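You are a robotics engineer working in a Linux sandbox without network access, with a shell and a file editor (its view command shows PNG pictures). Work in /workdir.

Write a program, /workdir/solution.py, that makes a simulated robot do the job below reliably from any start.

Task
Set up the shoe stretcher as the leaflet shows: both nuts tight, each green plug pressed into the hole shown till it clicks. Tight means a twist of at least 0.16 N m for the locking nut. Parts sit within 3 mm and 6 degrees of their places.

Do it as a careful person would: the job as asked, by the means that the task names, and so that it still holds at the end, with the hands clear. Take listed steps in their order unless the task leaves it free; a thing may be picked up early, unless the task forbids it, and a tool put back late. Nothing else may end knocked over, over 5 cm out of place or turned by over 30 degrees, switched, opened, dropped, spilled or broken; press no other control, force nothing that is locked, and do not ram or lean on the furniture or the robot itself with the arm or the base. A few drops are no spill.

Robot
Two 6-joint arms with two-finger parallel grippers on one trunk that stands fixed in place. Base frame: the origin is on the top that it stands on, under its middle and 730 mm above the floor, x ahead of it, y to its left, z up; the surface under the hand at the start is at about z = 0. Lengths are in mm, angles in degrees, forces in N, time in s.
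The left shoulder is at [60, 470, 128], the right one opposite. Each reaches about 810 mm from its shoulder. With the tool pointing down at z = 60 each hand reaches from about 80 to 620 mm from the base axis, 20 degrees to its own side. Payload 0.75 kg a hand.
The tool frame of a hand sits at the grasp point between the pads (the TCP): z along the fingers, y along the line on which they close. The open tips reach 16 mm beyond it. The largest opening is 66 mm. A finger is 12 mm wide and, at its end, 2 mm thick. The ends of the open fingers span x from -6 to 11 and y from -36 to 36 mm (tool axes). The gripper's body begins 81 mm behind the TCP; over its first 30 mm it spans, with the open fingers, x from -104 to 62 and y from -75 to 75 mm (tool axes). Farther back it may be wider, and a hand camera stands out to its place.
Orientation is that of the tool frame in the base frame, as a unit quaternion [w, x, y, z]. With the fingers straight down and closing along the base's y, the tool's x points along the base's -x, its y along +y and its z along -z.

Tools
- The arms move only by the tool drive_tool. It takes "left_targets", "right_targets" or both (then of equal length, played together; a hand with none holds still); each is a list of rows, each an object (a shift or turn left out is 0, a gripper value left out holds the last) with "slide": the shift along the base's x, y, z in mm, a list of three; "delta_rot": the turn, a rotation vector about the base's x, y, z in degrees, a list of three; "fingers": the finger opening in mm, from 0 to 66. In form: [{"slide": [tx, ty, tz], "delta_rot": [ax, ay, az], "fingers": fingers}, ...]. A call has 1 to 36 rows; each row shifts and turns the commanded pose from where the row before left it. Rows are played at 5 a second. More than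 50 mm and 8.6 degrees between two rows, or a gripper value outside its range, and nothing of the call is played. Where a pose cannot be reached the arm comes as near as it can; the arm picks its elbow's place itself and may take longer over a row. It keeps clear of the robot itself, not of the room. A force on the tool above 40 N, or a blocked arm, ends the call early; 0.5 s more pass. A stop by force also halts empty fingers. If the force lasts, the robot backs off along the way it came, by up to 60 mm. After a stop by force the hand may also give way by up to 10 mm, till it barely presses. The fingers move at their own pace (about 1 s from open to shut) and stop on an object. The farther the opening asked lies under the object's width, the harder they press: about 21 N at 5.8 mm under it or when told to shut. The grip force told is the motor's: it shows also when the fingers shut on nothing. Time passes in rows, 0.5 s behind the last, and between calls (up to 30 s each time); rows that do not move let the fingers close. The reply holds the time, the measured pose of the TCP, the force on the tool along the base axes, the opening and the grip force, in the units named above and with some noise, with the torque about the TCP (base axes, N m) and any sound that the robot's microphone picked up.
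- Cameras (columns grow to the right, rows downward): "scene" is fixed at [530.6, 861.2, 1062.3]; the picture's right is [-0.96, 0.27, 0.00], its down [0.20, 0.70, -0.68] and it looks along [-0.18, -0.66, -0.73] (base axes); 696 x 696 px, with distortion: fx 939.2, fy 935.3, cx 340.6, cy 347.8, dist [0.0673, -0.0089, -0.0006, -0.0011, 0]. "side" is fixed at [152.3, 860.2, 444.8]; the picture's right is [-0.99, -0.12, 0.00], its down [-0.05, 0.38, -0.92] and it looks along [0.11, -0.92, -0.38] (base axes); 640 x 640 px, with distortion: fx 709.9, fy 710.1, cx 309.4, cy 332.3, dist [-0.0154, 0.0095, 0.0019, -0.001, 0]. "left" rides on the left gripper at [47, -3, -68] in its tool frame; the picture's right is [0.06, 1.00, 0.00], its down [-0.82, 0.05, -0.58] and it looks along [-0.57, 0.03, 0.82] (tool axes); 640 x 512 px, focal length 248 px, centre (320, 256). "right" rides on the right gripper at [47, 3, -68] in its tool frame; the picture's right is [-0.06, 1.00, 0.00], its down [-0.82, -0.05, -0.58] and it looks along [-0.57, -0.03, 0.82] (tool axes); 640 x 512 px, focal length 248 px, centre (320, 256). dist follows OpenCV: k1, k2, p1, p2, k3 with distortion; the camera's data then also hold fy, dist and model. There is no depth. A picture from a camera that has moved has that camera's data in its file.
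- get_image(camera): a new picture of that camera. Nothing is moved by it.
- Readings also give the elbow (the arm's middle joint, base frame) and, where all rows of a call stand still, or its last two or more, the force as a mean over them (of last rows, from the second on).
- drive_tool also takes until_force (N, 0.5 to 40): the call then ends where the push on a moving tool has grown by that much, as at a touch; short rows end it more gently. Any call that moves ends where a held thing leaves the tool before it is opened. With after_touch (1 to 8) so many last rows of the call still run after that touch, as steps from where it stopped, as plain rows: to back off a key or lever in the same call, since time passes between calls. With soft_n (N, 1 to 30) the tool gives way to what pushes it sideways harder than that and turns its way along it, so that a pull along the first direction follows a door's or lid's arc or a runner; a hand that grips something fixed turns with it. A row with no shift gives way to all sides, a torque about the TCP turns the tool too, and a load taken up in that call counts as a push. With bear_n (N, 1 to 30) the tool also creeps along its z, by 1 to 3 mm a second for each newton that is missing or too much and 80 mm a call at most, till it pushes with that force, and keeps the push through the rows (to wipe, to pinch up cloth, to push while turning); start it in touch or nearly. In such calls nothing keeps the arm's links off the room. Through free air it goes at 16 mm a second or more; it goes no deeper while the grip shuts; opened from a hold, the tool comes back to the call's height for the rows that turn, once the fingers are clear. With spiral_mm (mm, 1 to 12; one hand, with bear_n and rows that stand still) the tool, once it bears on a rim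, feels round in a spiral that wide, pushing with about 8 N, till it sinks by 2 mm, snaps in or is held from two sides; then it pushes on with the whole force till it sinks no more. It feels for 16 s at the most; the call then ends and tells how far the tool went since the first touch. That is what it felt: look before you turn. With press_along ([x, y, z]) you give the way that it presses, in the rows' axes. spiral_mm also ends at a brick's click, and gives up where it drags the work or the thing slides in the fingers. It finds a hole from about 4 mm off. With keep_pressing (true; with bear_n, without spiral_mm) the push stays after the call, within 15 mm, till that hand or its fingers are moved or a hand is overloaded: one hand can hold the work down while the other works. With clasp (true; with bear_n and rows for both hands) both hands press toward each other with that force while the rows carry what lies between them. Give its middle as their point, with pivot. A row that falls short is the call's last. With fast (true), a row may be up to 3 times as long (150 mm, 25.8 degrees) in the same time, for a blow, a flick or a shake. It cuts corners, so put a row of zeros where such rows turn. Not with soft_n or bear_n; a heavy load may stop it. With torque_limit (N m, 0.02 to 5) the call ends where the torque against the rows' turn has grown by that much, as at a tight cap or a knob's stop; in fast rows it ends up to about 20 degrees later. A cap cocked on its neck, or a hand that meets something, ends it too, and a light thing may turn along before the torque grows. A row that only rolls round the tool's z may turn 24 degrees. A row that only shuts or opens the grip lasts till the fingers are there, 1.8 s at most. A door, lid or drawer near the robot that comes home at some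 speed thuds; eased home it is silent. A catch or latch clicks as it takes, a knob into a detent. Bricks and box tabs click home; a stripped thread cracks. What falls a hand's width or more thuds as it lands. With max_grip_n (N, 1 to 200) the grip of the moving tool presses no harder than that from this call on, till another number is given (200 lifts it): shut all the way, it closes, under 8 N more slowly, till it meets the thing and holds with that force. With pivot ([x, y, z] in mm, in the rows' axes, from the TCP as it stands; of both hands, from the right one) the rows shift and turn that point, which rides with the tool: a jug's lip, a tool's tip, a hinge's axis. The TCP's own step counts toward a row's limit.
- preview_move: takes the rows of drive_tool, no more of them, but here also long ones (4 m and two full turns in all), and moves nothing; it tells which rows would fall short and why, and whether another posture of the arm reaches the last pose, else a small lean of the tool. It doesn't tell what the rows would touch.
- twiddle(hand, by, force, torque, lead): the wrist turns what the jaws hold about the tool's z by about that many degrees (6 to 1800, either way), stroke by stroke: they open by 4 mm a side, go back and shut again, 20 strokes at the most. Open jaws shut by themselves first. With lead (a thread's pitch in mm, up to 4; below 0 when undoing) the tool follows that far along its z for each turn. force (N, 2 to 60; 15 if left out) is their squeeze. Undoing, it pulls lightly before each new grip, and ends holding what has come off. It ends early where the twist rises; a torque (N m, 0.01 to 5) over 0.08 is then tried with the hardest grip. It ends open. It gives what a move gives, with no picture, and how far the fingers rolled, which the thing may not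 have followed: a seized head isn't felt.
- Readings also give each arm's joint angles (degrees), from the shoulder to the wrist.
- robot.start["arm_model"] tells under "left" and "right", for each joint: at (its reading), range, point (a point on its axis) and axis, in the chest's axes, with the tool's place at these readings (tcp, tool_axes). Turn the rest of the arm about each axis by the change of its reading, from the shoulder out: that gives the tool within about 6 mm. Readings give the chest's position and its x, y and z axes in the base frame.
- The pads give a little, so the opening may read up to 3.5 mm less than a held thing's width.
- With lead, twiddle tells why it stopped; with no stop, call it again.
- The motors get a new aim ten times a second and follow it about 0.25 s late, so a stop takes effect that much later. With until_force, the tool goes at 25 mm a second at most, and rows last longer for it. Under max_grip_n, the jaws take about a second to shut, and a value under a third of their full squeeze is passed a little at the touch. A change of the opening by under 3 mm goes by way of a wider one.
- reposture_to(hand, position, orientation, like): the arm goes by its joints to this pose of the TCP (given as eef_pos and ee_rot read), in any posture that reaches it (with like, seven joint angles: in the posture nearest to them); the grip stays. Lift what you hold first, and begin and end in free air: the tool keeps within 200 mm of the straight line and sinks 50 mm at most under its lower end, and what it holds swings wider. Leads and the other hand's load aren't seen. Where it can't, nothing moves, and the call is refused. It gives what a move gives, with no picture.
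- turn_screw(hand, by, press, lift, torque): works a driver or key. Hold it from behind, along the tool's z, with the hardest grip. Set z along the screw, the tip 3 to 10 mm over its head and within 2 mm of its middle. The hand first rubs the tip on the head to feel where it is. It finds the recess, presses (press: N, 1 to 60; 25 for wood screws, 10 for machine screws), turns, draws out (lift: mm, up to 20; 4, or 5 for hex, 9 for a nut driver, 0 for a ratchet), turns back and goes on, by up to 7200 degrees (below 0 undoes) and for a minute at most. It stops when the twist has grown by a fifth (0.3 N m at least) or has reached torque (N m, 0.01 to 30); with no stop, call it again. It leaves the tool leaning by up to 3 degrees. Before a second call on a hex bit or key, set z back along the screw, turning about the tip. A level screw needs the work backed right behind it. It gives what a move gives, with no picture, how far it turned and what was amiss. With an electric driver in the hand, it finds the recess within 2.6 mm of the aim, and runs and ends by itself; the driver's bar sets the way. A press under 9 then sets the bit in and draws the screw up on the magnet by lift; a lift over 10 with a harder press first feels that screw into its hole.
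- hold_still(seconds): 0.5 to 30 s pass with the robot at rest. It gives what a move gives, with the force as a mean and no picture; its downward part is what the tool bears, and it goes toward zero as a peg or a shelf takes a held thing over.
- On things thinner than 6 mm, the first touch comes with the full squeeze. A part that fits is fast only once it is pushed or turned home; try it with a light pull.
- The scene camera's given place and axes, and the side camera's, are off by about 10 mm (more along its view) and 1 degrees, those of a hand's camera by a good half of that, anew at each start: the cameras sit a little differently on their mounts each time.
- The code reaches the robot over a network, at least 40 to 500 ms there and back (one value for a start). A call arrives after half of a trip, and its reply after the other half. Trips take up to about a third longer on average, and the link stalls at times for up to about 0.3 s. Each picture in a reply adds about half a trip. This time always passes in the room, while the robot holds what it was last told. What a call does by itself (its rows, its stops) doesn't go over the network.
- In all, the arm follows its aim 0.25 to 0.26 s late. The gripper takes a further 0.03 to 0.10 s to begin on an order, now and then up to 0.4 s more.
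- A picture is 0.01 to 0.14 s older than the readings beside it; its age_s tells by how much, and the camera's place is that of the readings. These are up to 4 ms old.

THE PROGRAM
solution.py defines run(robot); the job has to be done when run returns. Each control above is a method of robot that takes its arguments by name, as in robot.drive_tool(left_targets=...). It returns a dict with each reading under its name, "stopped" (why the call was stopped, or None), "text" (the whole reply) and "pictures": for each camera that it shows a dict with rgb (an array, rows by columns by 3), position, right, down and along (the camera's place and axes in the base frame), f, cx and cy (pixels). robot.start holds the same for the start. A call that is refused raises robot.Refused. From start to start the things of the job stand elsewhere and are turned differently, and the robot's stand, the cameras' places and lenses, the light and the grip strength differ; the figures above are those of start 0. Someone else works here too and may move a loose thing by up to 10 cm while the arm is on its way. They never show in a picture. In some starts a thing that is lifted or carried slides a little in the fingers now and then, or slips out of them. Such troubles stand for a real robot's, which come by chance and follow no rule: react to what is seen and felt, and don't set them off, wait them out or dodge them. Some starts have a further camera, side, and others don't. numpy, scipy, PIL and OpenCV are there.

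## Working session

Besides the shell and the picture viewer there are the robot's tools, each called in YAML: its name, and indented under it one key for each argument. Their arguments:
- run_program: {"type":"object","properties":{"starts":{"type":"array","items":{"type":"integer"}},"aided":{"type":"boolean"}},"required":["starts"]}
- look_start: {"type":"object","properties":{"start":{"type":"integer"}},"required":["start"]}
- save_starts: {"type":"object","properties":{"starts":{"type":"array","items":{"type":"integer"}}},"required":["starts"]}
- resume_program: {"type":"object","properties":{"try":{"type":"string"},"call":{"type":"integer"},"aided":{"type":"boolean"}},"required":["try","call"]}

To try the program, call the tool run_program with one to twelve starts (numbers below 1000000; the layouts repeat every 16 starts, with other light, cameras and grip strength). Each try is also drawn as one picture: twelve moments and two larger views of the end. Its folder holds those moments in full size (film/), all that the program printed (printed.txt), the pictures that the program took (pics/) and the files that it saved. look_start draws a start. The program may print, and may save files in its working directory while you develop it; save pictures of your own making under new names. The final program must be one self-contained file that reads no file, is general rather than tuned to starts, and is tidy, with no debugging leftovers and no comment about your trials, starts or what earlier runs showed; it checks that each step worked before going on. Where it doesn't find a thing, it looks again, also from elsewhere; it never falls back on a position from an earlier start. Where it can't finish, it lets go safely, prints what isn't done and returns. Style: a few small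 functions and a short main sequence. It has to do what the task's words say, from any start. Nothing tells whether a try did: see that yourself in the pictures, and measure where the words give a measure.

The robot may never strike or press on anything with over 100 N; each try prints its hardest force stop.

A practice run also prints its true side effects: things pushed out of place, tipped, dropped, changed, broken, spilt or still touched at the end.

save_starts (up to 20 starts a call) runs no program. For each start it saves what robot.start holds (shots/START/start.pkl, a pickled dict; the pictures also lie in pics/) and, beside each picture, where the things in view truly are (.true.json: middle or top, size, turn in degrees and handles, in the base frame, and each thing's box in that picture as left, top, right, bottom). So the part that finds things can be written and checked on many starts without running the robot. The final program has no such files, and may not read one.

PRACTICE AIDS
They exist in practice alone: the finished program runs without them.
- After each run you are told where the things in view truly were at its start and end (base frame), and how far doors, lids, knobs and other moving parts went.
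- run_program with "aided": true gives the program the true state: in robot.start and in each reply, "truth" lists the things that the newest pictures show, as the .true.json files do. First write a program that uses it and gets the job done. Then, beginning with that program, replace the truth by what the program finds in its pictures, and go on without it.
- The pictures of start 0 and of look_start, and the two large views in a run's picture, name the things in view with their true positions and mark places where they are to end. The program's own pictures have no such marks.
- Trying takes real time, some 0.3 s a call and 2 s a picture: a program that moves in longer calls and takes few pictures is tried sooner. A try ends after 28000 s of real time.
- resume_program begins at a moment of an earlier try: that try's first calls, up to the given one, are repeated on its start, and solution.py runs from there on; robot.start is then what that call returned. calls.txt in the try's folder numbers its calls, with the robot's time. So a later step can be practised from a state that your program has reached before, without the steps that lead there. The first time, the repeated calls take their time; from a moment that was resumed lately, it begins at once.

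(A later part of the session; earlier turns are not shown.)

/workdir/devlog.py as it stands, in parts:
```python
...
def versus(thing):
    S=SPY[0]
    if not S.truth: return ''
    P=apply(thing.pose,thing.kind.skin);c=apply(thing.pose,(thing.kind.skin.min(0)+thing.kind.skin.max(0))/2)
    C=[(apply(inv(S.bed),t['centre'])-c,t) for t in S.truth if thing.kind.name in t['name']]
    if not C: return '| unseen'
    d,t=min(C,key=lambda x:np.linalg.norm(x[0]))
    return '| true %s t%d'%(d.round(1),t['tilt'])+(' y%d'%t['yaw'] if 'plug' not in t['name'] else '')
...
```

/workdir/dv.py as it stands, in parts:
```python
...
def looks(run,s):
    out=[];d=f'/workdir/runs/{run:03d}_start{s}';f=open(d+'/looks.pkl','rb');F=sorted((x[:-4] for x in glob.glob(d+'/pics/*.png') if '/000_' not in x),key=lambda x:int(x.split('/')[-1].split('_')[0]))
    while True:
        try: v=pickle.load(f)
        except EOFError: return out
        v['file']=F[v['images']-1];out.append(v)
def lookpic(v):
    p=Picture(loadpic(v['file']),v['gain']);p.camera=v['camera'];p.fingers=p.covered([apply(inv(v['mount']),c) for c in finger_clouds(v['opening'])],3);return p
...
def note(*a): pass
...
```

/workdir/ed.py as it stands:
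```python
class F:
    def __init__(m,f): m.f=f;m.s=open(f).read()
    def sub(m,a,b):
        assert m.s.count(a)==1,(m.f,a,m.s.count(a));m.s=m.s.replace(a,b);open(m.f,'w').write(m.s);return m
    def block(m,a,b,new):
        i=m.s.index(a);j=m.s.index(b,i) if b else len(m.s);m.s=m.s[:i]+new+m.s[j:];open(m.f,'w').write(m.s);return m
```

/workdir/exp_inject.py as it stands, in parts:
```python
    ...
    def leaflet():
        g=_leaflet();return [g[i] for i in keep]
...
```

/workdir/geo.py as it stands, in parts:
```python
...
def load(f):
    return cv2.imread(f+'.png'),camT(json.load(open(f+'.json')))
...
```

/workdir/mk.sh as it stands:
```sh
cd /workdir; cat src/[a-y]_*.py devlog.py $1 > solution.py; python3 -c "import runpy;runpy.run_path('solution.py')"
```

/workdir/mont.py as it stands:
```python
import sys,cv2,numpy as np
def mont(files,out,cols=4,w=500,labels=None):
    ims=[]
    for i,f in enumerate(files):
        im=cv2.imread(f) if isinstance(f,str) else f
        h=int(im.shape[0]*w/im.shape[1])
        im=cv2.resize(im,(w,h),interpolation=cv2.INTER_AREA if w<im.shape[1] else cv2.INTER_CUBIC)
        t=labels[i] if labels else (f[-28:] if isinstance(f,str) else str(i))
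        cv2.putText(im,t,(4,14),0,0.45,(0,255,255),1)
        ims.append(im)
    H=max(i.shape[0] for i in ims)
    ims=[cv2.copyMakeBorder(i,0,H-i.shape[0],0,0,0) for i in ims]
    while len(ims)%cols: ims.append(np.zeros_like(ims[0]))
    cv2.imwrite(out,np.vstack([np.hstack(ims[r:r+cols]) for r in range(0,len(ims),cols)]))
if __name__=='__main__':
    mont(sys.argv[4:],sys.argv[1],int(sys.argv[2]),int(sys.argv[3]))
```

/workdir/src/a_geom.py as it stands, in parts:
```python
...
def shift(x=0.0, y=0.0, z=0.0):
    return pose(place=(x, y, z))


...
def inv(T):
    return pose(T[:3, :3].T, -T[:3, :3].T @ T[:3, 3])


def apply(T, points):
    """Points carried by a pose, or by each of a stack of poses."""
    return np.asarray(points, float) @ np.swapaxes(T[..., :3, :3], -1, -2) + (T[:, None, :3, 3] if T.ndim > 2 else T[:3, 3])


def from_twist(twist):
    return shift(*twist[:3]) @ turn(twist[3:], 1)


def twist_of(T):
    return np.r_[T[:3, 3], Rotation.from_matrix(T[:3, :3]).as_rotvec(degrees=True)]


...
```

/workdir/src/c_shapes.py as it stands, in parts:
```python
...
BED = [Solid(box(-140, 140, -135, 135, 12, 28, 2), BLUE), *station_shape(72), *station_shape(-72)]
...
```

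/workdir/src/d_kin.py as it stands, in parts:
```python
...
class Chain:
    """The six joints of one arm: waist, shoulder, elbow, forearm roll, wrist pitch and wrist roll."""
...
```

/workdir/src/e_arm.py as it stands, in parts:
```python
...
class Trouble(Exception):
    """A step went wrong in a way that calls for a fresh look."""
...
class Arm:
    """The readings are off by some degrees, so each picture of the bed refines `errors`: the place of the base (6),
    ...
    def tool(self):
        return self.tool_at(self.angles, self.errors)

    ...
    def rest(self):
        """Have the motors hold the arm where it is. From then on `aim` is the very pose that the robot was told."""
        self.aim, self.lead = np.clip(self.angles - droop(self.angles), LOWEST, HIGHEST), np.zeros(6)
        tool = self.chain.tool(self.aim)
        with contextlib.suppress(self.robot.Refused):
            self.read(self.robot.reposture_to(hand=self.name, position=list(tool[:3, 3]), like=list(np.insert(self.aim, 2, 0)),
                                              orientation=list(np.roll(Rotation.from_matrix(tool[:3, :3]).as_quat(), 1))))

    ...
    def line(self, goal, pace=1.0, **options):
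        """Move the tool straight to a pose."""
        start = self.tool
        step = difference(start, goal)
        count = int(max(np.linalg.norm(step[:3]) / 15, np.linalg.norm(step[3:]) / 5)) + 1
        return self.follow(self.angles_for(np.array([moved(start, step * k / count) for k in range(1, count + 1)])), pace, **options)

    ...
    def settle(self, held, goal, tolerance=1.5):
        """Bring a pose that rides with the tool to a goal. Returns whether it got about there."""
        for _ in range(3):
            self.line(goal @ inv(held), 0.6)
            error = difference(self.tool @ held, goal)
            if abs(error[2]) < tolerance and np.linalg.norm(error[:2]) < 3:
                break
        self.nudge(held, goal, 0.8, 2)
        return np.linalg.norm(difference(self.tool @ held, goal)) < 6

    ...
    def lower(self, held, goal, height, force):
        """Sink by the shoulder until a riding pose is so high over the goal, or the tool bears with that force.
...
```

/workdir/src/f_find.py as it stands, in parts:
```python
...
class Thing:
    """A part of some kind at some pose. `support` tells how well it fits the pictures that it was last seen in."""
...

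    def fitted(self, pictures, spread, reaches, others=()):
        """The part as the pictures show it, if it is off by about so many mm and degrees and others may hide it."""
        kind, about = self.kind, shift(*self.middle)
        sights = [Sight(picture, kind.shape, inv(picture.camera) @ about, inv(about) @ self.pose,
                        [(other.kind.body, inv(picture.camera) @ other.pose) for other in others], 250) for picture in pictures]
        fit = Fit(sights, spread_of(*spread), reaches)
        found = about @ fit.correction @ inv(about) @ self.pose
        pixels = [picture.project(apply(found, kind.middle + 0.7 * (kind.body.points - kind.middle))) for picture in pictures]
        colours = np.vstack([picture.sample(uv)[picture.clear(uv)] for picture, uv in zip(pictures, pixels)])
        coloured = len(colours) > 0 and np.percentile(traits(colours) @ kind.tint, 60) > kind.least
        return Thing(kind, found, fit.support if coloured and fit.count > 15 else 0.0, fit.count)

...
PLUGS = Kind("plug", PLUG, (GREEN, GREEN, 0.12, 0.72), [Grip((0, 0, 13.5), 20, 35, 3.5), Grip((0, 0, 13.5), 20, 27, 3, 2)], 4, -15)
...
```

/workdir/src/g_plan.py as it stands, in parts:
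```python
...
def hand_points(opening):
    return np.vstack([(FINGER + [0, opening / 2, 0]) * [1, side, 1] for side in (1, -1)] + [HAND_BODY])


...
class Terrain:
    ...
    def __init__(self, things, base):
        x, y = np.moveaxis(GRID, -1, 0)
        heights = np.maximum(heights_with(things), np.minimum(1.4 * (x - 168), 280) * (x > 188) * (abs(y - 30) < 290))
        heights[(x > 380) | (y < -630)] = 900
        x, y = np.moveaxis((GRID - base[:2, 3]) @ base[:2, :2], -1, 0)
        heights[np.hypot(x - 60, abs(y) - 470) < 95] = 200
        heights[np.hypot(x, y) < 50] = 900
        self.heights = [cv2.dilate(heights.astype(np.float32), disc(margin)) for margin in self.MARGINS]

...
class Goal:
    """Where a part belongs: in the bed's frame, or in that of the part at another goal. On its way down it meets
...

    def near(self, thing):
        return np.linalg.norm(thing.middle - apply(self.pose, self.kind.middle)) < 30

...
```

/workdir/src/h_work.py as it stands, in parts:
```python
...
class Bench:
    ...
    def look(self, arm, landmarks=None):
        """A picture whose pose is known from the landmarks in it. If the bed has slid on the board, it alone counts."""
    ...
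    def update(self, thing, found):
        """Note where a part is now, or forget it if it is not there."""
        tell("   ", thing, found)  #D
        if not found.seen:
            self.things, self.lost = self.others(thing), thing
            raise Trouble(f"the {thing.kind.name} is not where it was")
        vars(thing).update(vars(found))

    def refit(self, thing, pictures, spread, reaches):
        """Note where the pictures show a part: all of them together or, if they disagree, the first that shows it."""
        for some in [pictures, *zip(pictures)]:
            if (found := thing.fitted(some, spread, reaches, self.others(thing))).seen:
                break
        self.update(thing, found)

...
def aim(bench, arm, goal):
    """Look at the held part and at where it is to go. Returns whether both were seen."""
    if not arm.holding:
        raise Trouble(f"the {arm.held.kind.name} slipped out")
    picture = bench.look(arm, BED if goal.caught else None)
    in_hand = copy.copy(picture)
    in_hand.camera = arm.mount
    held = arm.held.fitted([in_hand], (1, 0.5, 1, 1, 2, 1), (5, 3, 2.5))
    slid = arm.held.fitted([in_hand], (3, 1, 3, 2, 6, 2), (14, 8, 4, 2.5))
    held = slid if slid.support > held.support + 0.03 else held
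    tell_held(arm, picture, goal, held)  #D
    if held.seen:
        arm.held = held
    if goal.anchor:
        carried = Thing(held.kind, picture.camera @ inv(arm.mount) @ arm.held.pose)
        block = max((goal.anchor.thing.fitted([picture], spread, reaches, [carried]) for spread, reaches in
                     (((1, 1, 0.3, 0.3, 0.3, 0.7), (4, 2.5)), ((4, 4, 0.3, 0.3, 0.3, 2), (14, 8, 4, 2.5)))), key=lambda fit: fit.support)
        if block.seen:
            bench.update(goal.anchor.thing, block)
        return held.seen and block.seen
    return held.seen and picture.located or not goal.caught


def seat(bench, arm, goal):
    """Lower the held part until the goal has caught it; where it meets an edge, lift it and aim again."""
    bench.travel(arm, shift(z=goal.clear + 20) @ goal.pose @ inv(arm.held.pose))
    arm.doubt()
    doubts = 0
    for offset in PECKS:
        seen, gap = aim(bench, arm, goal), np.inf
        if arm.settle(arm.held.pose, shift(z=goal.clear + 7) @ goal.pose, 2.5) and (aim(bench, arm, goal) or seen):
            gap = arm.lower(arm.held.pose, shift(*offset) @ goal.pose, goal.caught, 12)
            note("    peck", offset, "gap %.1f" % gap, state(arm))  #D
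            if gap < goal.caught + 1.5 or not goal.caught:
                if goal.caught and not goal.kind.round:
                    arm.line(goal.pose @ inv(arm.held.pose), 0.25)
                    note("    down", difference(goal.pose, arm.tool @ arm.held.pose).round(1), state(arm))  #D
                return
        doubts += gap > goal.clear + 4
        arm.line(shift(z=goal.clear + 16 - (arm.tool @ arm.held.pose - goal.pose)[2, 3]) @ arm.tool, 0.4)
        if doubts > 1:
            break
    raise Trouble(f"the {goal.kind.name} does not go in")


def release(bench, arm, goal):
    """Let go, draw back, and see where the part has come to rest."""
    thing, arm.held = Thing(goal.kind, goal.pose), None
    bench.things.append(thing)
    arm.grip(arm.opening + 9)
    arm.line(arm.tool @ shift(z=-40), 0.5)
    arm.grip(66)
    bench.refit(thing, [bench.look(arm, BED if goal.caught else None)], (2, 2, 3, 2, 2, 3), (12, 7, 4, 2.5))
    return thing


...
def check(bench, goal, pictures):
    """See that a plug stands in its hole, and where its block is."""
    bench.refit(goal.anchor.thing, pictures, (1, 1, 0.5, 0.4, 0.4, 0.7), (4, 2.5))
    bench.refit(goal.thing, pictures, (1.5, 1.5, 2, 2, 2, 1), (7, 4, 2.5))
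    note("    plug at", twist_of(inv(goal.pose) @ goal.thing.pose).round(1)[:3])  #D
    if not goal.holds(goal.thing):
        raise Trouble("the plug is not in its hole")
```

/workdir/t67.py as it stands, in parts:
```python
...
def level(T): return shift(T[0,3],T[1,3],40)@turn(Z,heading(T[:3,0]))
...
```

```bash
cd /workdir && cat > t69.py <<'EOF'
from dv import *
D=pickle.load(open(glob.glob('runs/025*/prev.pkl')[0],'rb'))
A=np.array([a for _,a,_ in D]);bad=np.array(['short' in t for _,_,t in D]);T=np.array([t for t,_,_ in D])
m=A[:,0]<91
print(m.sum(),bad[m].sum())
W=T[:,:3,3]-199.7*T[:,:3,2]
r=np.hypot(W[:,0]-60,W[:,1]+470)
for i in np.flatnonzero(m&bad)[np.argsort(A[m&bad,2])]: print(A[i].round(),T[i,:3,3].round(),r[i].round(),W[i,2].round(),D[i][2][30:120])
for lo in range(120,165,5): k=m&(A[:,2]>=lo)&(A[:,2]<lo+5);print(lo,k.sum(),bad[k].sum())
EOF
python3 t69.py | cut -c1-170
```

```text
673 119
[-26.   8. 137. -12.  80. -10.] [ 165. -569.   32.] 275.0 171.0 ow 13 (row 13: the arm would meet the robot's body; short by 6.0 mm and 1.0 degrees; no cl
[ 51.   5. 137.  -3.  92.  -2.] [ 138. -392.   66.] 272.0 184.0 ow 13 (row 13: the arm would meet the robot's body; short by 18.0 mm and 5.0 degrees; no c
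[-15.   2. 138.   2.  85.   2.] [ 177. -494.   56.] 261.0 196.0 ow 13 (row 13: the arm would meet the robot's body; short by 20.0 mm and 4.0 degrees; no c
[ -8.  -8. 142.  22.  82.  24.] [ 194. -414.   73.] 233.0 224.0 ow 13 (row 13: the arm would meet the robot's body; short by 13.0 mm and 4.0 degrees; no c
[  2. -17. 143. -10.  84. -16.] [ 179. -500.   86.] 213.0 258.0 ow 13 (row 13: the arm would meet the robot's body; short by 19.0 mm and 3.0 degrees; no c
[ 25.  -8. 143. -17.  86. -17.] [ 178. -479.   76.] 229.0 219.0 ow 12, 13 (row 12: the arm would meet the robot's body; short by 18.0 mm and 5.0 degrees; 
[-76.   1. 144.  17.  75.  15.] [ 142. -572.   32.] 238.0 182.0 ow 13 (row 13: the arm would meet the robot's body; short by 24.0 mm and 10.0 degrees; no 
[ 10. -25. 144.  11.  83.  24.] [ 168. -413.   98.] 191.0 279.0 ow 13 (row 13: the arm would meet the robot's body; short by 6.0 mm and 1.0 degrees; no cl
[ -0. -13. 144.   4.  88.   5.] [ 152. -455.   83.] 217.0 238.0 ow 12, 13 (row 12: the arm would meet the robot's body; short by 15.0 mm and 2.0 degrees; 
[ 50. -17. 144.  -3.  82.  -4.] [ 138. -392.   75.] 208.0 249.0 ow 13 (row 13: the arm would meet the robot's body; short by 18.0 mm and 4.0 degrees; no c
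[ 21. -25. 145.  10.  74.  31.] [ 180. -389.   84.] 187.0 276.0 ow 13 (row 13: the arm would meet the robot's body; short by 8.0 mm and 1.0 degrees; no cl
[ 78.  -3. 145. -17.  72. -18.] [ 140. -360.   34.] 228.0 196.0 ow 13 (row 13: the arm would meet the robot's body; short by 11.0 mm and 4.0 degrees; no c
[ -6. -16. 145.  14.  73.  25.] [ 197. -439.   61.] 207.0 240.0 ow 13 (row 13: the arm would meet the robot's body; short by 7.0 mm and 1.0 degrees; no cl
[-10.   1. 146. -26.  77. -19.] [ 152. -572.   44.] 229.0 178.0 ow 12, 13 (row 12: the arm would meet the robot's body; short by 14.0 mm and 3.0 degrees; 
[ 29. -27. 146.  14.  82.  29.] [ 133. -377.   94.] 180.0 274.0 ow 13 (row 13: the arm would meet the robot's body; short by 14.0 mm and 1.0 degrees; no c
[ 47. -32. 147.  10.  75.  44.] [ 126. -349.   95.] 165.0 289.0 ow 13 (row 13: the arm would meet the robot's body; short by 9.0 mm and 0.0 degrees; no cl
[ 13. -22. 147.  -1.  83.  -2.] [ 157. -453.   81.] 188.0 259.0 ow 12, 13 (row 12: the arm would meet the robot's body; short by 11.0 mm and 1.0 degrees; 
[ 32.  -7. 147. -22.  73. 157.] [ 197. -467.   45.] 215.0 204.0 ow 12, 13 (row 12: the arm would meet the robot's body; short by 5.0 mm and 2.0 degrees; n
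[  9.  -0. 148.  30.  66.  26.] [ 177. -358.   22.] 220.0 177.0 ow 13 (row 13: the arm would meet the robot's body; short by 15.0 mm and 4.0 degrees; no c
[ 12. -24. 148.   4.  76.   9.] [ 170. -434.   72.] 183.0 259.0 ow 13 (row 13: the arm would meet the robot's body; short by 14.0 mm and 1.0 degrees; no c
[ -48.    0.  148.   40.   69. -152.] [ 240. -491.   37.] 220.0 174.0 ow 13 (row 13: the arm would meet the robot's body; short by 5.0 mm and 3.0 degrees; no cl
[   7.  -21.  148.   13.   66. -143.] [ 201. -412.   58.] 189.0 249.0 ow 13 (row 13: the arm would meet the robot's body; short by 8.0 mm and 4.0 degrees; no cl
[  -8.  -25.  148.   21.   76. -139.] [ 189. -420.   83.] 178.0 262.0 ow 13 (row 13: the arm would meet the robot's body; short by 19.0 mm and 11.0 degrees; no 
[ -8. -10. 148. -26.  67. -33.] [ 183. -570.   43.] 206.0 211.0 ow 13 (row 13: the arm would meet the robot's body; short by 25.0 mm and 5.0 degrees; no c
[ 82.  -8. 148. -27.  65. 148.] [ 160. -344.   34.] 209.0 203.0 ow 13 (row 13: the arm would meet the robot's body; short by 8.0 mm and 2.0 degrees; no cl
[-20. -30. 148.  -6.  77. 162.] [ 161. -526.   83.] 166.0 275.0 ow 12, 13 (row 12: the arm would meet the robot's body; short by 6.0 mm and 3.0 degrees; n
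[  -7.  -24.  148.   24.   87. -148.] [ 155. -401.  100.] 180.0 257.0 ow 13 (row 13: the arm would meet the robot's body; short by 4.0 mm and 3.0 degrees; no cl
[ 29. -38. 149.  -5.  69. -96.] [ 195. -416.   97.] 142.0 296.0 ow 13 (row 13: the arm would meet the robot's body; short by 5.0 mm and 2.0 degrees; no cl
[ 37. -33. 149.  -6.  68. -57.] [ 187. -398.   83.] 155.0 282.0 ow 13 (row 13: the arm would meet the robot's body; short by 14.0 mm and 5.0 degrees; no c
[ -5. -32. 149.  -9.  66. 115.] [ 205. -510.   78.] 158.0 276.0 ow 13 (row 13: the arm would meet the robot's body; short by 10.0 mm and 4.0 degrees; no c
[ 41. -13. 149.  -9.  56. 154.] [ 195. -390.   22.] 198.0 215.0 ow 13 (row 13: the arm would meet the robot's body; short by 4.0 mm and 1.0 degrees; no cl
[ -72.  -43.  150.    3.   75. -127.] [ 106. -582.  101.] 128.0 301.0 ow 13 (row 13: the arm would meet the robot's body; short by 10.0 mm and 2.0 degrees; no c
[  25.  -25.  150.    9.   61. -128.] [ 187. -379.   57.] 172.0 254.0 ow 13 (row 13: the arm would meet the robot's body; short by 13.0 mm and 7.0 degrees; no c
[-47. -29. 150.  -7.  63. -57.] [ 147. -595.   68.] 163.0 266.0 ow 13 (row 13: the arm would meet the robot's body; short by 18.0 mm and 1.0 degrees; no c
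[ -6. -32. 150.   2.  66.  24.] [ 202. -477.   72.] 157.0 271.0 ow 13 (row 13: the arm would meet the robot's body; short by 4.0 mm and 0.0 degrees; no cl
[ 17. -29. 150.  -2.  59.  98.] [ 216. -428.   64.] 162.0 264.0 ow 13 (row 13: the arm would meet the robot's body; short by 4.0 mm and 1.0 degrees; no cl
[-88. -32. 151.  12.  69.  51.] [ 104. -596.   74.] 154.0 268.0 ow 13 (row 13: the arm would meet the robot's body; short by 20.0 mm and 9.0 degrees; no c
[ 12. -19. 151.   4.  82.   6.] [ 127. -441.   65.] 181.0 231.0 ow 11, 12, 13 (row 11: the arm would meet the robot's body; short by 15.0 mm and 2.0 degre
[ -35.  -18.  151.   12.   53. -125.] [ 214. -539.   31.] 183.0 227.0 ow 13 (row 13: the arm would meet the robot's body; short by 11.0 mm and 3.0 degrees; no c
[  41.  -14.  151.   11.   56. -150.] [ 150. -349.   22.] 189.0 215.0 ow 12, 13 (row 12: the arm would meet the robot's body; short by 3.0 mm and 2.0 degrees; n
[  2. -32. 151.   1.  62.  42.] [ 210. -462.   68.] 153.0 268.0 ow 13 (row 13: the arm would meet the robot's body; short by 5.0 mm and 1.0 degrees; no cl
[-16. -28. 152.  -1.  80.  -2.] [ 136. -496.   73.] 160.0 256.0 ow 12, 13 (row 12: the arm would meet the robot's body; short by 25.0 mm and 2.0 degrees; 
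[ -52.  -13.  152.   24.   61. -143.] [ 197. -532.   31.] 188.0 209.0 ow 12, 13 (row 12: the arm would meet the robot's body; short by 6.0 mm and 2.0 degrees; n
[-49. -45. 152. -15.  75. -81.] [  95. -588.  103.] 116.0 296.0 ow 13 (row 13: the arm would meet the robot's body; short by 10.0 mm and 1.0 degrees; no c
[ 56. -41. 152.  -2.  69.  88.] [ 136. -367.   87.] 127.0 287.0 ow 13 (row 13: the arm would meet the robot's body; short by 20.0 mm and 2.0 degrees; no c
[ 37. -47. 152.   2.  79.  27.] [ 134. -406.   99.] 110.0 298.0 ow 13 (row 13: the arm would meet the robot's body; short by 7.0 mm and 0.0 degrees; no cl
[-22. -20. 152.  -3.  49. -59.] [ 216. -542.   29.] 176.0 228.0 ow 13 (row 13: the arm would meet the robot's body; short by 13.0 mm and 2.0 degrees; no c
[-54. -45. 152. -10.  70.  77.] [ 109. -591.   96.] 117.0 293.0 ow 13 (row 13: the arm would meet the robot's body; short by 5.0 mm and 2.0 degrees; no cl
[  48.  -23.  152.   19.   55. -111.] [ 129. -317.   45.] 169.0 238.0 ow 13 (row 13: the arm would meet the robot's body; short by 8.0 mm and 4.0 degrees; no cl
[-34. -20. 152. -15.  56. 127.] [ 161. -591.   35.] 174.0 229.0 ow 13 (row 13: the arm would meet the robot's body; short by 28.0 mm and 10.0 degrees; no 
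[ 66. -37. 153.  -1.  71.  -9.] [ 110. -367.   73.] 138.0 272.0 ow 13 (row 13: the arm would meet the robot's body; short by 7.0 mm and 2.0 degrees; no cl
[ 28. -27. 153.  -1.  55. -42.] [ 200. -399.   47.] 160.0 247.0 ow 13 (row 13: the arm would meet the robot's body; short by 8.0 mm and 2.0 degrees; no cl
[-11. -34. 153.   5.  62.  85.] [ 203. -483.   67.] 143.0 266.0 ow 13 (row 13: the arm would meet the robot's body; short by 20.0 mm and 7.0 degrees; no c
[ -55.  -13.  153.   25.   81. -158.] [ 167. -478.   64.] 184.0 203.0 ow 11, 12, 13 (row 11: the arm would meet the robot's body; short by 20.0 mm and 10.0 degr
[  63.  -30.  153.   -0.   57. -102.] [ 130. -335.   56.] 152.0 255.0 ow 13 (row 13: the arm would meet the robot's body; short by 13.0 mm and 7.0 degrees; no c
[ -65.  -11.  153.   30.   75. -154.] [ 182. -507.   53.] 185.0 197.0 ow 11, 12, 13 (row 11: the arm would meet the robot's body; short by 10.0 mm and 5.0 degre
[ 33. -46. 153.  -4.  78. 146.] [ 145. -431.   92.] 112.0 290.0 ow 13 (row 13: the arm would meet the robot's body; short by 13.0 mm and 5.0 degrees; no c
[-54. -33. 154.   4.  75.  12.] [ 123. -535.   68.] 144.0 259.0 ow 11, 12, 13 (row 11: the arm would meet the robot's body; short by 8.0 mm and 2.0 degree
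[ -78.  -21.  154.   19.   58. -131.] [ 142. -594.   36.] 169.0 226.0 ow 12, 13 (row 12: the arm would meet the robot's body; short by 4.0 mm and 0.0 degrees; n
[-109.  -15.  154.   19.   80.   19.] [ 102. -548.   60.] 177.0 209.0 ow 10, 11, 12, 13 (row 10: the arm would meet the robot's body; short by 11.0 mm and 5.0 d
[-48. -32. 154.   5.  57. -82.] [ 171. -571.   56.] 147.0 255.0 ow 12, 13 (row 12: the arm would meet the robot's body; short by 3.0 mm and 0.0 degrees; n
[ 18. -37. 154.  16.  59. 101.] [ 188. -377.   75.] 134.0 268.0 ow 13 (row 13: the arm would meet the robot's body; short by 5.0 mm and 2.0 degrees; no cl
[-98. -17. 154.  15.  77.  17.] [ 100. -544.   51.] 174.0 212.0 ow 11, 12, 13 (row 11: the arm would meet the robot's body; short by 28.0 mm and 11.0 degr
[ 56. -23. 154.  -4.  61. -13.] [ 136. -377.   35.] 164.0 229.0 ow 13 (row 13: the arm would meet the robot's body; short by 9.0 mm and 2.0 degrees; no cl
[ 36. -31. 154.  10.  77.  22.] [ 106. -396.   66.] 147.0 251.0 ow 11, 12, 13 (row 11: the arm would meet the robot's body; short by 14.0 mm and 1.0 degre
[ -0.  -6. 154.  52.  55.  39.] [ 220. -341.   29.] 185.0 178.0 ow 13 (row 13: the arm would meet the robot's body; short by 7.0 mm and 3.0 degrees; no cl
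[-17. -43. 154.  -2.  65.  30.] [ 182. -515.   78.] 119.0 277.0 ow 13 (row 13: the arm would meet the robot's body; short by 19.0 mm and 3.0 degrees; no c
[ 74. -24. 155.  -0.  50. -99.] [ 105. -316.   32.] 160.0 232.0 ow 13 (row 13: the arm would meet the robot's body; short by 8.0 mm and 4.0 degrees; no cl
[-90. -52. 155.  13.  71. -65.] [ 103. -587.  101.] 93.0 294.0 ow 13 (row 13: the arm would meet the robot's body; short by 8.0 mm and 1.0 degrees; no cl
[ 21. -19. 155.  13.  56.  36.] [ 170. -389.   23.] 169.0 216.0 ow 12, 13 (row 12: the arm would meet the robot's body; short by 13.0 mm and 1.0 degrees; 
[ 53. -37. 155.   6.  72.  31.] [ 103. -378.   68.] 132.0 264.0 ow 12, 13 (row 12: the arm would meet the robot's body; short by 24.0 mm and 2.0 degrees; 
[-51. -28. 155.   5.  50. -48.] [ 173. -590.   43.] 151.0 242.0 ow 13 (row 13: the arm would meet the robot's body; short by 9.0 mm and 0.0 degrees; no cl
[  30.  -18.  155.  -20.   26. -137.] [ 276. -382.   26.] 168.0 214.0 ow 13 (row 13: the arm would meet the robot's body; short by 5.0 mm and 4.0 degrees; no cl
[ 19. -40. 155.   0.  65.  52.] [ 177. -429.   69.] 124.0 269.0 ow 12, 13 (row 12: the arm would meet the robot's body; short by 10.0 mm and 1.0 degrees; 
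[-38. -42. 155. -10.  63.  66.] [ 148. -577.   77.] 119.0 273.0 ow 13 (row 13: the arm would meet the robot's body; short by 21.0 mm and 6.0 degrees; no c
[ -79.  -17.  155.   41.   57. -129.] [ 195. -593.   43.] 169.0 208.0 ow 13 (row 13: the arm would meet the robot's body; short by 10.0 mm and 3.0 degrees; no c
[ 65. -35. 155. -18.  55.  77.] [ 171. -348.   64.] 136.0 256.0 ow 13 (row 13: the arm would meet the robot's body; short by 5.0 mm and 0.0 degrees; no cl
[  9. -26. 155. -15.  67. -34.] [ 168. -501.   46.] 155.0 232.0 ow 12, 13 (row 12: the arm would meet the robot's body; short by 26.0 mm and 5.0 degrees; 
[ -69.  -32.  155.   22.   69. -127.] [ 165. -545.   65.] 142.0 249.0 ow 12, 13 (row 12: the arm would meet the robot's body; short by 22.0 mm and 5.0 degrees; 
[-17. -30. 156. -14.  61. 122.] [ 167. -546.   47.] 144.0 241.0 ow 12, 13 (row 12: the arm would meet the robot's body; short by 25.0 mm and 9.0 degrees; 
[-15. -32. 156. -12.  61. 124.] [ 169. -536.   49.] 141.0 245.0 ow 12, 13 (row 12: the arm would meet the robot's body; short by 27.0 mm and 10.0 degrees;
[-44. -32. 156.  17.  55.  90.] [ 199. -538.   53.] 139.0 247.0 ow 12, 13 (row 12: the arm would meet the robot's body; short by 5.0 mm and 2.0 degrees; n
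[-20. -23. 156. -15.  42.  70.] [ 213. -562.   26.] 155.0 222.0 ow 13 (row 13: the arm would meet the robot's body; short by 14.0 mm and 3.0 degrees; no c
[-30. -42. 156.   1.  62. -17.] [ 173. -532.   66.] 117.0 266.0 ow 13 (row 13: the arm would meet the robot's body; short by 7.0 mm and 0.0 degrees; no cl
[-73. -38. 157.   0.  61. 139.] [  99. -591.   59.] 125.0 259.0 ow 12, 13 (row 12: the arm would meet the robot's body; short by 17.0 mm and 9.0 degrees; 
[  2. -20. 157. -24.  47. -69.] [ 217. -523.   21.] 159.0 212.0 ow 13 (row 13: the arm would meet the robot's body; short by 20.0 mm and 6.0 degrees; no c
[-51.  -7. 157.  60.  57.  36.] [ 272. -498.   39.] 173.0 174.0 ow 13 (row 13: the arm would meet the robot's body; short by 6.0 mm and 4.0 degrees; no cl
[-20. -17. 157.  34.  81.  28.] [ 150. -385.   74.] 161.0 203.0 ow 10, 11, 12, 13 (row 10: the arm would meet the robot's body; short by 3.0 mm and 1.0 de
[  61.  -30.  157.   -3.   52. -124.] [ 136. -347.   37.] 139.0 237.0 ow 12, 13 (row 12: the arm would meet the robot's body; short by 11.0 mm and 6.0 degrees; 
[  9. -12. 157. -45.  63. -36.] [ 194. -575.   40.] 166.0 186.0 ow 12, 13 (row 12: the arm would meet the robot's body; short by 6.0 mm and 2.0 degrees; n
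[ 65. -26. 158.   3.  46. -45.] [ 119. -325.   24.] 147.0 224.0 ow 13 (row 13: the arm would meet the robot's body; short by 8.0 mm and 3.0 degrees; no cl
[ -11.  -25.  158.    0.   48. -158.] [ 203. -497.   21.] 148.0 221.0 ow 12, 13 (row 12: the arm would meet the robot's body; short by 9.0 mm and 4.0 degrees; n
[-50. -23. 158.  37.  56.  57.] [ 224. -509.   42.] 150.0 214.0 ow 12, 13 (row 12: the arm would meet the robot's body; short by 7.0 mm and 4.0 degrees; n
[  9. -41. 158. -15.  61.  83.] [ 192. -496.   63.] 114.0 258.0 ow 12, 13 (row 12: the arm would meet the robot's body; short by 11.0 mm and 2.0 degrees; 
[-29. -36. 159.  14.  57.  87.] [ 192. -498.   47.] 125.0 242.0 ow 12, 13 (row 12: the arm would meet the robot's body; short by 19.0 mm and 8.0 degrees; 
[-11. -30. 159.   5.  58.  26.] [ 171. -478.   31.] 136.0 229.0 ow 12, 13 (row 12: the arm would meet the robot's body; short by 25.0 mm and 3.0 degrees; 
[-28. -63. 159.  19.  73. -61.] [ 173. -461.  100.] 57.0 286.0 ow 13 (row 13: the arm would meet the robot's body; short by 4.0 mm and 1.0 degrees; no cl
[ 27. -22. 159.  31.  51.  60.] [ 145. -337.   25.] 147.0 208.0 ow 12, 13 (row 12: the arm would meet the robot's body; short by 13.0 mm and 3.0 degrees; 
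[  -7.  -23.  159.   43.   64. -131.] [ 186. -361.   58.] 145.0 212.0 ow 13 (row 13: the arm would meet the robot's body; short by 15.0 mm and 7.0 degrees; no c
[-59. -54. 160.  10.  60. -36.] [ 155. -566.   82.] 80.0 272.0 ow 13 (row 13: the arm would meet the robot's body; short by 5.0 mm and 1.0 degrees; no cl
[ 55. -26. 160.   7.  43. 121.] [ 132. -336.   19.] 138.0 217.0 ow 12, 13 (row 12: the arm would meet the robot's body; short by 9.0 mm and 2.0 degrees; n
[-12. -31. 160. -34.  53. -77.] [ 181. -586.   50.] 130.0 229.0 ow 12, 13 (row 12: the arm would meet the robot's body; short by 8.0 mm and 2.0 degrees; n
[ 27. -35. 160.   5.  66.  22.] [ 130. -417.   41.] 122.0 237.0 ow 11, 12, 13 (row 11: the arm would meet the robot's body; short by 20.0 mm and 1.0 degre
[ 65. -29. 160.   2.  52.  28.] [ 108. -356.   23.] 133.0 222.0 ow 12, 13 (row 12: the arm would meet the robot's body; short by 16.0 mm and 2.0 degrees; 
[ -9. -36. 160.  11.  50. -57.] [ 207. -464.   42.] 120.0 238.0 ow 13 (row 13: the arm would meet the robot's body; short by 20.0 mm and 3.0 degrees; no c
[ 67. -40. 160.   3.  52. -16.] [ 108. -339.   47.] 112.0 245.0 ow 13 (row 13: the arm would meet the robot's body; short by 3.0 mm and 1.0 degrees; no cl
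[-79. -38. 160.   4.  58. -97.] [  95. -580.   41.] 116.0 240.0 ow 11, 12, 13 (row 11: the arm would meet the robot's body; short by 15.0 mm and 1.0 degre
[ 16. -30. 160.  -1.  59.  -5.] [ 155. -447.   25.] 130.0 222.0 ow 12, 13 (row 12: the arm would meet the robot's body; short by 10.0 mm and 1.0 degrees; 
[-35. -36. 161.   4.  58.  47.] [ 156. -522.   37.] 118.0 236.0 ow 11, 12, 13 (row 11: the arm would meet the robot's body; short by 19.0 mm and 4.0 degre
[ -3. -49. 161.   2.  58. -12.] [ 185. -469.   60.] 90.0 257.0 ow 13 (row 13: the arm would meet the robot's body; short by 12.0 mm and 1.0 degrees; no c
[ 68. -37. 161.   1.  56.  41.] [ 100. -365.   33.] 115.0 233.0 ow 11, 12, 13 (row 11: the arm would meet the robot's body; short by 7.0 mm and 0.0 degree
[ 90. -12. 162. -51.  62. -32.] [ 197. -376.   38.] 146.0 174.0 ow 12, 13 (row 12: the arm would meet the robot's body; short by 13.0 mm and 12.0 degrees;
[ -9. -40. 162.  42.  76.  57.] [ 151. -352.   89.] 108.0 235.0 ow 13 (row 13: the arm would meet the robot's body; short by 5.0 mm and 2.0 degrees; no cl
[  74.  -38.  162.  -18.   38. -137.] [ 144. -314.   45.] 110.0 231.0 ow 13 (row 13: the arm would meet the robot's body; short by 11.0 mm and 9.0 degrees; no c
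[ 36. -32. 163. -16.  47.  85.] [ 190. -427.   24.] 119.0 219.0 ow 12, 13 (row 12: the arm would meet the robot's body; short by 24.0 mm and 2.0 degrees; 
[-38. -31. 163.  16.  39. -57.] [ 202. -538.   21.] 119.0 215.0 ow 13 (row 13: the arm would meet the robot's body; short by 19.0 mm and 1.0 degrees; no c
[ 23. -28. 164. -48.  66. 133.] [ 194. -561.   63.] 121.0 205.0 ow 12, 13 (row 12: the arm would meet the robot's body; short by 8.0 mm and 2.0 degrees; n
[  24.  -35.  164.   40.   62. -118.] [ 105. -325.   57.] 110.0 220.0 ow 13 (row 13: the arm would meet the robot's body; short by 19.0 mm and 7.0 degrees; no c
[ 49. -34. 164.  -5.  34.  15.] [ 175. -353.   24.] 110.0 216.0 ow 13 (row 13: the arm would meet the robot's body; short by 9.0 mm and 1.0 degrees; no cl
120 12 0
125 5 0
130 4 0
135 21 3
140 54 8
145 99 23
150 85 39
155 51 30
160 27 16
```

```bash
cd /workdir && cat > t69.py <<'EOF'
from dv import *
D=pickle.load(open(glob.glob('runs/025*/prev.pkl')[0],'rb'))
A=np.array([a for _,a,_ in D]);bad=np.array(['short' in t for _,_,t in D]);T=np.array([t for t,_,_ in D])
m=A[:,0]<91;A,bad,T=A[m],bad[m],T[m]
Q=apply(T,hand_points(44));res=[]
for H in (60,80,100,120,140,170,200,250):
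  for name,dist in (('cyl',np.hypot(Q[...,0]-60,Q[...,1]+470)),('box',np.maximum(abs(Q[...,0]-60),abs(Q[...,1]+470)))):
    d=np.where(Q[...,2]<H,dist,999).min(1)
    best=min(((((d<R)!=bad).sum()),R,((d<R)&~bad).sum(),((d>=R)&bad).sum()) for R in range(40,140,2));res.append((best,H,name))
for r in sorted(res)[:6]: print(r)
d=np.where(Q[...,2]<200,np.hypot(Q[...,0]-60,Q[...,1]+470),999).min(1)
for lo in range(40,130,10): k=(d>=lo)&(d<lo+10);print(lo,k.sum(),bad[k].sum())
k=(d>98)&bad;print(np.c_[A[k].round(),d[k].round(),T[k,:3,3].round()])
L={v['n']:v for v in looks(26,75)}
for n in (129,136,143,150,157):
    Q=apply(Chain(-1).tool(L[n]['angles']),hand_points(35));dd=np.where(Q[:,2]<200,np.hypot(Q[:,0]-60,Q[:,1]+470),999);print(n,dd.min().round(),Q[dd.argmin()].round(),hand_points(35)[dd.argmin()])
    Q=apply(inv(L[n]['bed']@np.eye(4))*0+L[n]['bed']@L[n]['tool'],hand_points(35));dd=np.where(Q[:,2]<200,np.hypot(Q[:,0]-60,Q[:,1]+470),999);print('   true',dd.min().round())
EOF
python3 t69.py | cut -c1-170
```

```text
((np.int64(28), 120, np.int64(12), np.int64(16)), 80, 'cyl')
((np.int64(34), 102, np.int64(13), np.int64(21)), 80, 'box')
((np.int64(35), 114, np.int64(33), np.int64(2)), 100, 'cyl')
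((np.int64(41), 126, np.int64(4), np.int64(37)), 60, 'cyl')
((np.int64(47), 92, np.int64(24), np.int64(23)), 100, 'box')
((np.int64(48), 102, np.int64(34), np.int64(14)), 120, 'cyl')
40 36 24
50 30 19
60 24 14
70 42 21
80 49 13
90 55 19
100 61 8
110 42 1
120 0 0
[[ -26.    8.  137.  -12.   80.  -10.  117.  165. -569.   32.]
 [  78.   -3.  145.  -17.   72.  -18.  102.  140. -360.   34.]
 [ -48.    0.  148.   40.   69. -152.  107.  240. -491.   37.]
 [   9.   -0.  148.   30.   66.   26.  100.  177. -358.   22.]
 [  -8.   -8.  142.   22.   82.   24.  105.  194. -414.   73.]
 [ -15.    2.  138.    2.   85.    2.  101.  177. -494.   56.]
 [  -6.  -16.  145.   14.   73.   25.   99.  197. -439.   61.]
 [  -0.   -6.  154.   52.   55.   39.  108.  220. -341.   29.]
 [ -51.   -7.  157.   60.   57.   36.  107.  272. -498.   39.]
 [ -76.    1.  144.   17.   75.   15.  102.  142. -572.   32.]]
129 99.0 [ 129. -399.   92.] [-30. -75. -81.]
   true 96.0
136 106.0 [ 130. -390.   95.] [-10. -75. -81.]
   true 104.0
143 97.0 [ 134. -407.   81.] [ 30.  75. -81.]
   true 96.0
150 96.0 [ 127. -402.   85.] [ 30.  75. -81.]
   true 95.0
157 116.0 [ 128. -377.  107.] [-10. -75. -81.]
   true 113.0
```

```bash
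cd /workdir && cat > t69.py <<'EOF'
from dv import *
D=pickle.load(open(glob.glob('runs/025*/prev.pkl')[0],'rb'))
A=np.array([a for _,a,_ in D]);bad=np.array(['short' in t for _,_,t in D]);T=np.array([t for t,_,_ in D])
m=A[:,0]<91;A,bad,T=A[m],bad[m],T[m]
Q=apply(T,hand_points(44));res=[];d=np.hypot(Q[...,0]-60,Q[...,1]+470);z=Q[...,2]
for H1 in (80,90,95,100,110):
 for R1 in range(100,131,4):
  for H2 in (140,170,200):
   for R2 in (50,60,70,80,90):
    hit=(((d<R1)&(z<H1))|((d<R2)&(z<H2))).any(1);fa,miss=int((hit&~bad).sum()),int((~hit&bad).sum());res.append((fa+8*miss,fa,miss,H1,R1,H2,R2))
for r in sorted(res)[:8]: print(r)
hit=((d<98)&(z<203)).any(1);print('now',(hit&~bad).sum(),(~hit&bad).sum())
for H1,R1,H2,R2 in ((100,116,200,70),(100,116,200,80),(100,116,170,80)):
    hit=(((d<R1)&(z<H1))|((d<R2)&(z<H2))).any(1);print(H1,R1,H2,R2,(hit&~bad).sum(),(~hit&bad).sum())
EOF
python3 t69.py | cut -c1-170
```

```text
(35, 35, 0, 90, 124, 140, 50)
(35, 35, 0, 90, 124, 140, 60)
(36, 36, 0, 90, 124, 170, 50)
(39, 39, 0, 90, 124, 140, 70)
(39, 39, 0, 90, 124, 170, 60)
(43, 43, 0, 90, 124, 200, 50)
(43, 43, 0, 95, 120, 140, 50)
(43, 43, 0, 95, 120, 140, 60)
now 121 10
100 116 200 70 57 2
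100 116 200 80 74 2
100 116 170 80 60 2
```

```bash
cd /workdir && rm -rf src_bak8 && cp -r src src_bak8 && python3 - <<'EOF'
from ed import F
F('src/g_plan.py').sub("""        heights[np.hypot(x - 60, abs(y) - 470) < 95] = 200
        heights[np.hypot(x, y) < 50] = 900
""","""        heights[np.hypot(x - 60, abs(y) - 470) < 116] = 84
        heights[np.hypot(x - 60, abs(y) - 470) < 55] = 165
        heights[np.hypot(x, y) < 50] = 900
""").sub("""    def near(self, thing):
""","""    def level(self):
        \"\"\"The part at this goal, from now on taken to stand level and at the goal's height.\"\"\"
        self.thing.take(Thing(self.kind, self.pose @ from_twist(twist_of(inv(self.pose) @ self.thing.pose) * [1, 1, 0, 0, 0, 1])))
        return self.thing

    def near(self, thing):
""")
F('src/f_find.py').sub("""    def fitted(self, pictures, spread""","""    def take(self, other):
        \"\"\"Take over the pose and the support of another view of this part.\"\"\"
        vars(self).update(vars(other))

    def fitted(self, pictures, spread""")
F('src/e_arm.py').sub("""            self.line(goal @ inv(held), 0.6)
            error""","""            if stopped := self.line(goal @ inv(held), 0.6):
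                raise Trouble(stopped)
            error""")
f=F('src/h_work.py').sub("        vars(thing).update(vars(found))\n","        thing.take(found)\n")
f.sub("""        block = max((goal.anchor.thing.fitted([picture], spread, reaches, [carried]) for spread, reaches in
                     (((1, 1, 0.3, 0.3, 0.3, 0.7), (4, 2.5)), ((4, 4, 0.3, 0.3, 0.3, 2), (14, 8, 4, 2.5)))), key=lambda fit: fit.support)
""","""        block = max((goal.anchor.level().fitted([picture], spread, reaches, [carried]) for spread, reaches in
                     (((1.5, 1.5, 1, 0.3, 0.3, 0.7), (6, 4, 2.5)), ((4, 4, 1, 0.3, 0.3, 2), (14, 8, 4, 2.5)))), key=lambda fit: fit.support)
""")
f.sub("""def seat(bench, arm, goal):
""","""def lifts_block(bench, arm, block, rise):
    \"\"\"Whether the held plug has stuck in its hole, so that the block has risen with the hand.\"\"\"
    picture, carried = bench.look(arm, BED), Thing(PLUGS, arm.tool @ arm.held.pose)
    found = max((Thing(block.kind, shift(z=z) @ block.pose).fitted([picture], (2, 2, 2, 2, 2, 1), (7, 4, 2.5), [carried])
                 for z in (0, rise)), key=lambda fit: fit.support)
    note("    risen? %.1f of %.1f sup %.2f" % (found.middle[2] - block.middle[2], rise, found.support), versus(found))  #D
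    return found.middle[2] - block.middle[2] > max(rise / 2, 4)


def seat(bench, arm, goal):
""")
f.sub("""        arm.line(shift(z=goal.clear + 16 - (arm.tool @ arm.held.pose - goal.pose)[2, 3]) @ arm.tool, 0.4)
""","""        rise = goal.clear + 16 - (arm.tool @ arm.held.pose - goal.pose)[2, 3]
        arm.line(shift(z=rise) @ arm.tool, 0.4)
        if goal.anchor and lifts_block(bench, arm, goal.anchor.thing, rise):
            arm.lower(arm.held.pose, goal.pose, goal.caught, 12)
            return
""")
f.sub("""    bench.refit(goal.anchor.thing, pictures, (1, 1, 0.5, 0.4, 0.4, 0.7), (4, 2.5))
""","""    bench.refit(goal.anchor.level(), pictures, (1.5, 1.5, 0.7, 0.3, 0.3, 0.7), (6, 4, 2.5))
""")
f.sub("""        arm.line(arm.tool @ shift(z=-40), 0.5)


def leaning""","""        arm.line(arm.tool @ shift(z=-40), 0.5)
    arm.rest()


def leaning""")
EOF
cat > t70.py <<'EOF'
from dv import *
G=leaflet();PL=[g for g in G if g.anchor]
def test(run,s,n,k,rise):
    v=LL[run,s][n];p=lookpic(v);g=PL[k];block=Thing(g.anchor.kind,g.anchor.pose);carried=Thing(PLUGS,v['tool']@v['held'][1])
    F=[Thing(block.kind,shift(z=z)@block.pose).fitted([p],(2,2,2,2,2,1),(7,4,2.5),[carried]) for z in (0,rise)]
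    tb=[t for t in v['truth'] if t['name']==g.anchor.kind.name][0]
    return 'true rise %d'%(tb['centre'][2]-66),[(round(float(f.support),2),round(float(f.middle[2]-block.middle[2]),1)) for f in F]
LL={(r,s):{v['n']:v for v in looks(r,s)} for r,s in ((26,82),(24,57),(24,61))}
for n in (90,91,92,93): print(82,n,test(26,82,n,0,16))
for n in (120,122,124,128,132): print(57,n,test(24,57,n,2,16))
A=pickle.load(open('tmp/plugaims.pkl','rb'));bad=0;M=[]
for o in A:
    LL[0,0]={0:o['pics'][0]};r=test(0,0,0,o['k'],16)[1];M.append(r[0][0]-r[1][0]);b=max(r)
    if b[1]>4: print('false',o['run'],o['s'],r)
print(np.sort(M)[:8])
EOF
python3 t70.py
```

```text
82 90 ('true rise 12', [(0.46, 2.9), (0.82, 14.0)])
82 91 ('true rise 8', [(0.49, 3.9), (0.84, 10.6)])
82 92 ('true rise 15', [(0.41, 1.2), (0.8, 16.8)])
82 93 ('true rise 5', [(0.84, 6.9), (0.55, 15.9)])
57 120 ('true rise 0', [(1.0, 0.7), (0.23, 14.5)])
57 122 ('true rise 0', [(1.0, 0.7), (0.23, 14.9)])
57 124 ('true rise 0', [(0.99, 0.8), (0.46, 12.7)])
57 128 ('true rise 0', [(0.99, 0.9), (0.21, 14.7)])
57 132 ('true rise 0', [(0.99, 0.9), (0.22, 15.2)])
[0.1  0.13 0.16 0.24 0.25 0.26 0.29 0.31]
```

```bash
cd /workdir && python3 - <<'EOF'
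from ed import F
F('src/h_work.py').sub("    return found.middle[2] - block.middle[2] > max(rise / 2, 4)","    return found.seen and found.middle[2] - block.middle[2] > max(rise / 2, 4)")
EOF
cat > exp.py <<'EOF'
CAP=3000
_lower=Arm.lower;INJ=[0]
def lower(self,held,goal,height,force):
    if self.held and self.held.kind is PLUGS and height==3.5 and int(os.getcwd().split('start')[1]) in (84,85):
        INJ[0]+=1
        if INJ[0]%2:
            _lower(self,held,goal,-3,12);note('INJECTED');return 7.0
    return _lower(self,held,goal,height,force)
Arm.lower=lower
EOF
sh mk.sh exp.py
python3 t62.py 1 2>&1 | tail -8 | cut -c1-200
```

```text
9 25s 
10 8s 
11 21s 
12 19s 
13 19s 
14 26s  [long pale toe block [-262.   76.   26.]]
15 24s 
{'heel': (128, array([128,   0,   0,   0])), 'locking nut': (128, array([128,   0,   0,   0])), 'toe': (256, array([254,   0,   0,   2])), 'plug': (256, array([255,   0,   0,   1]))}
```

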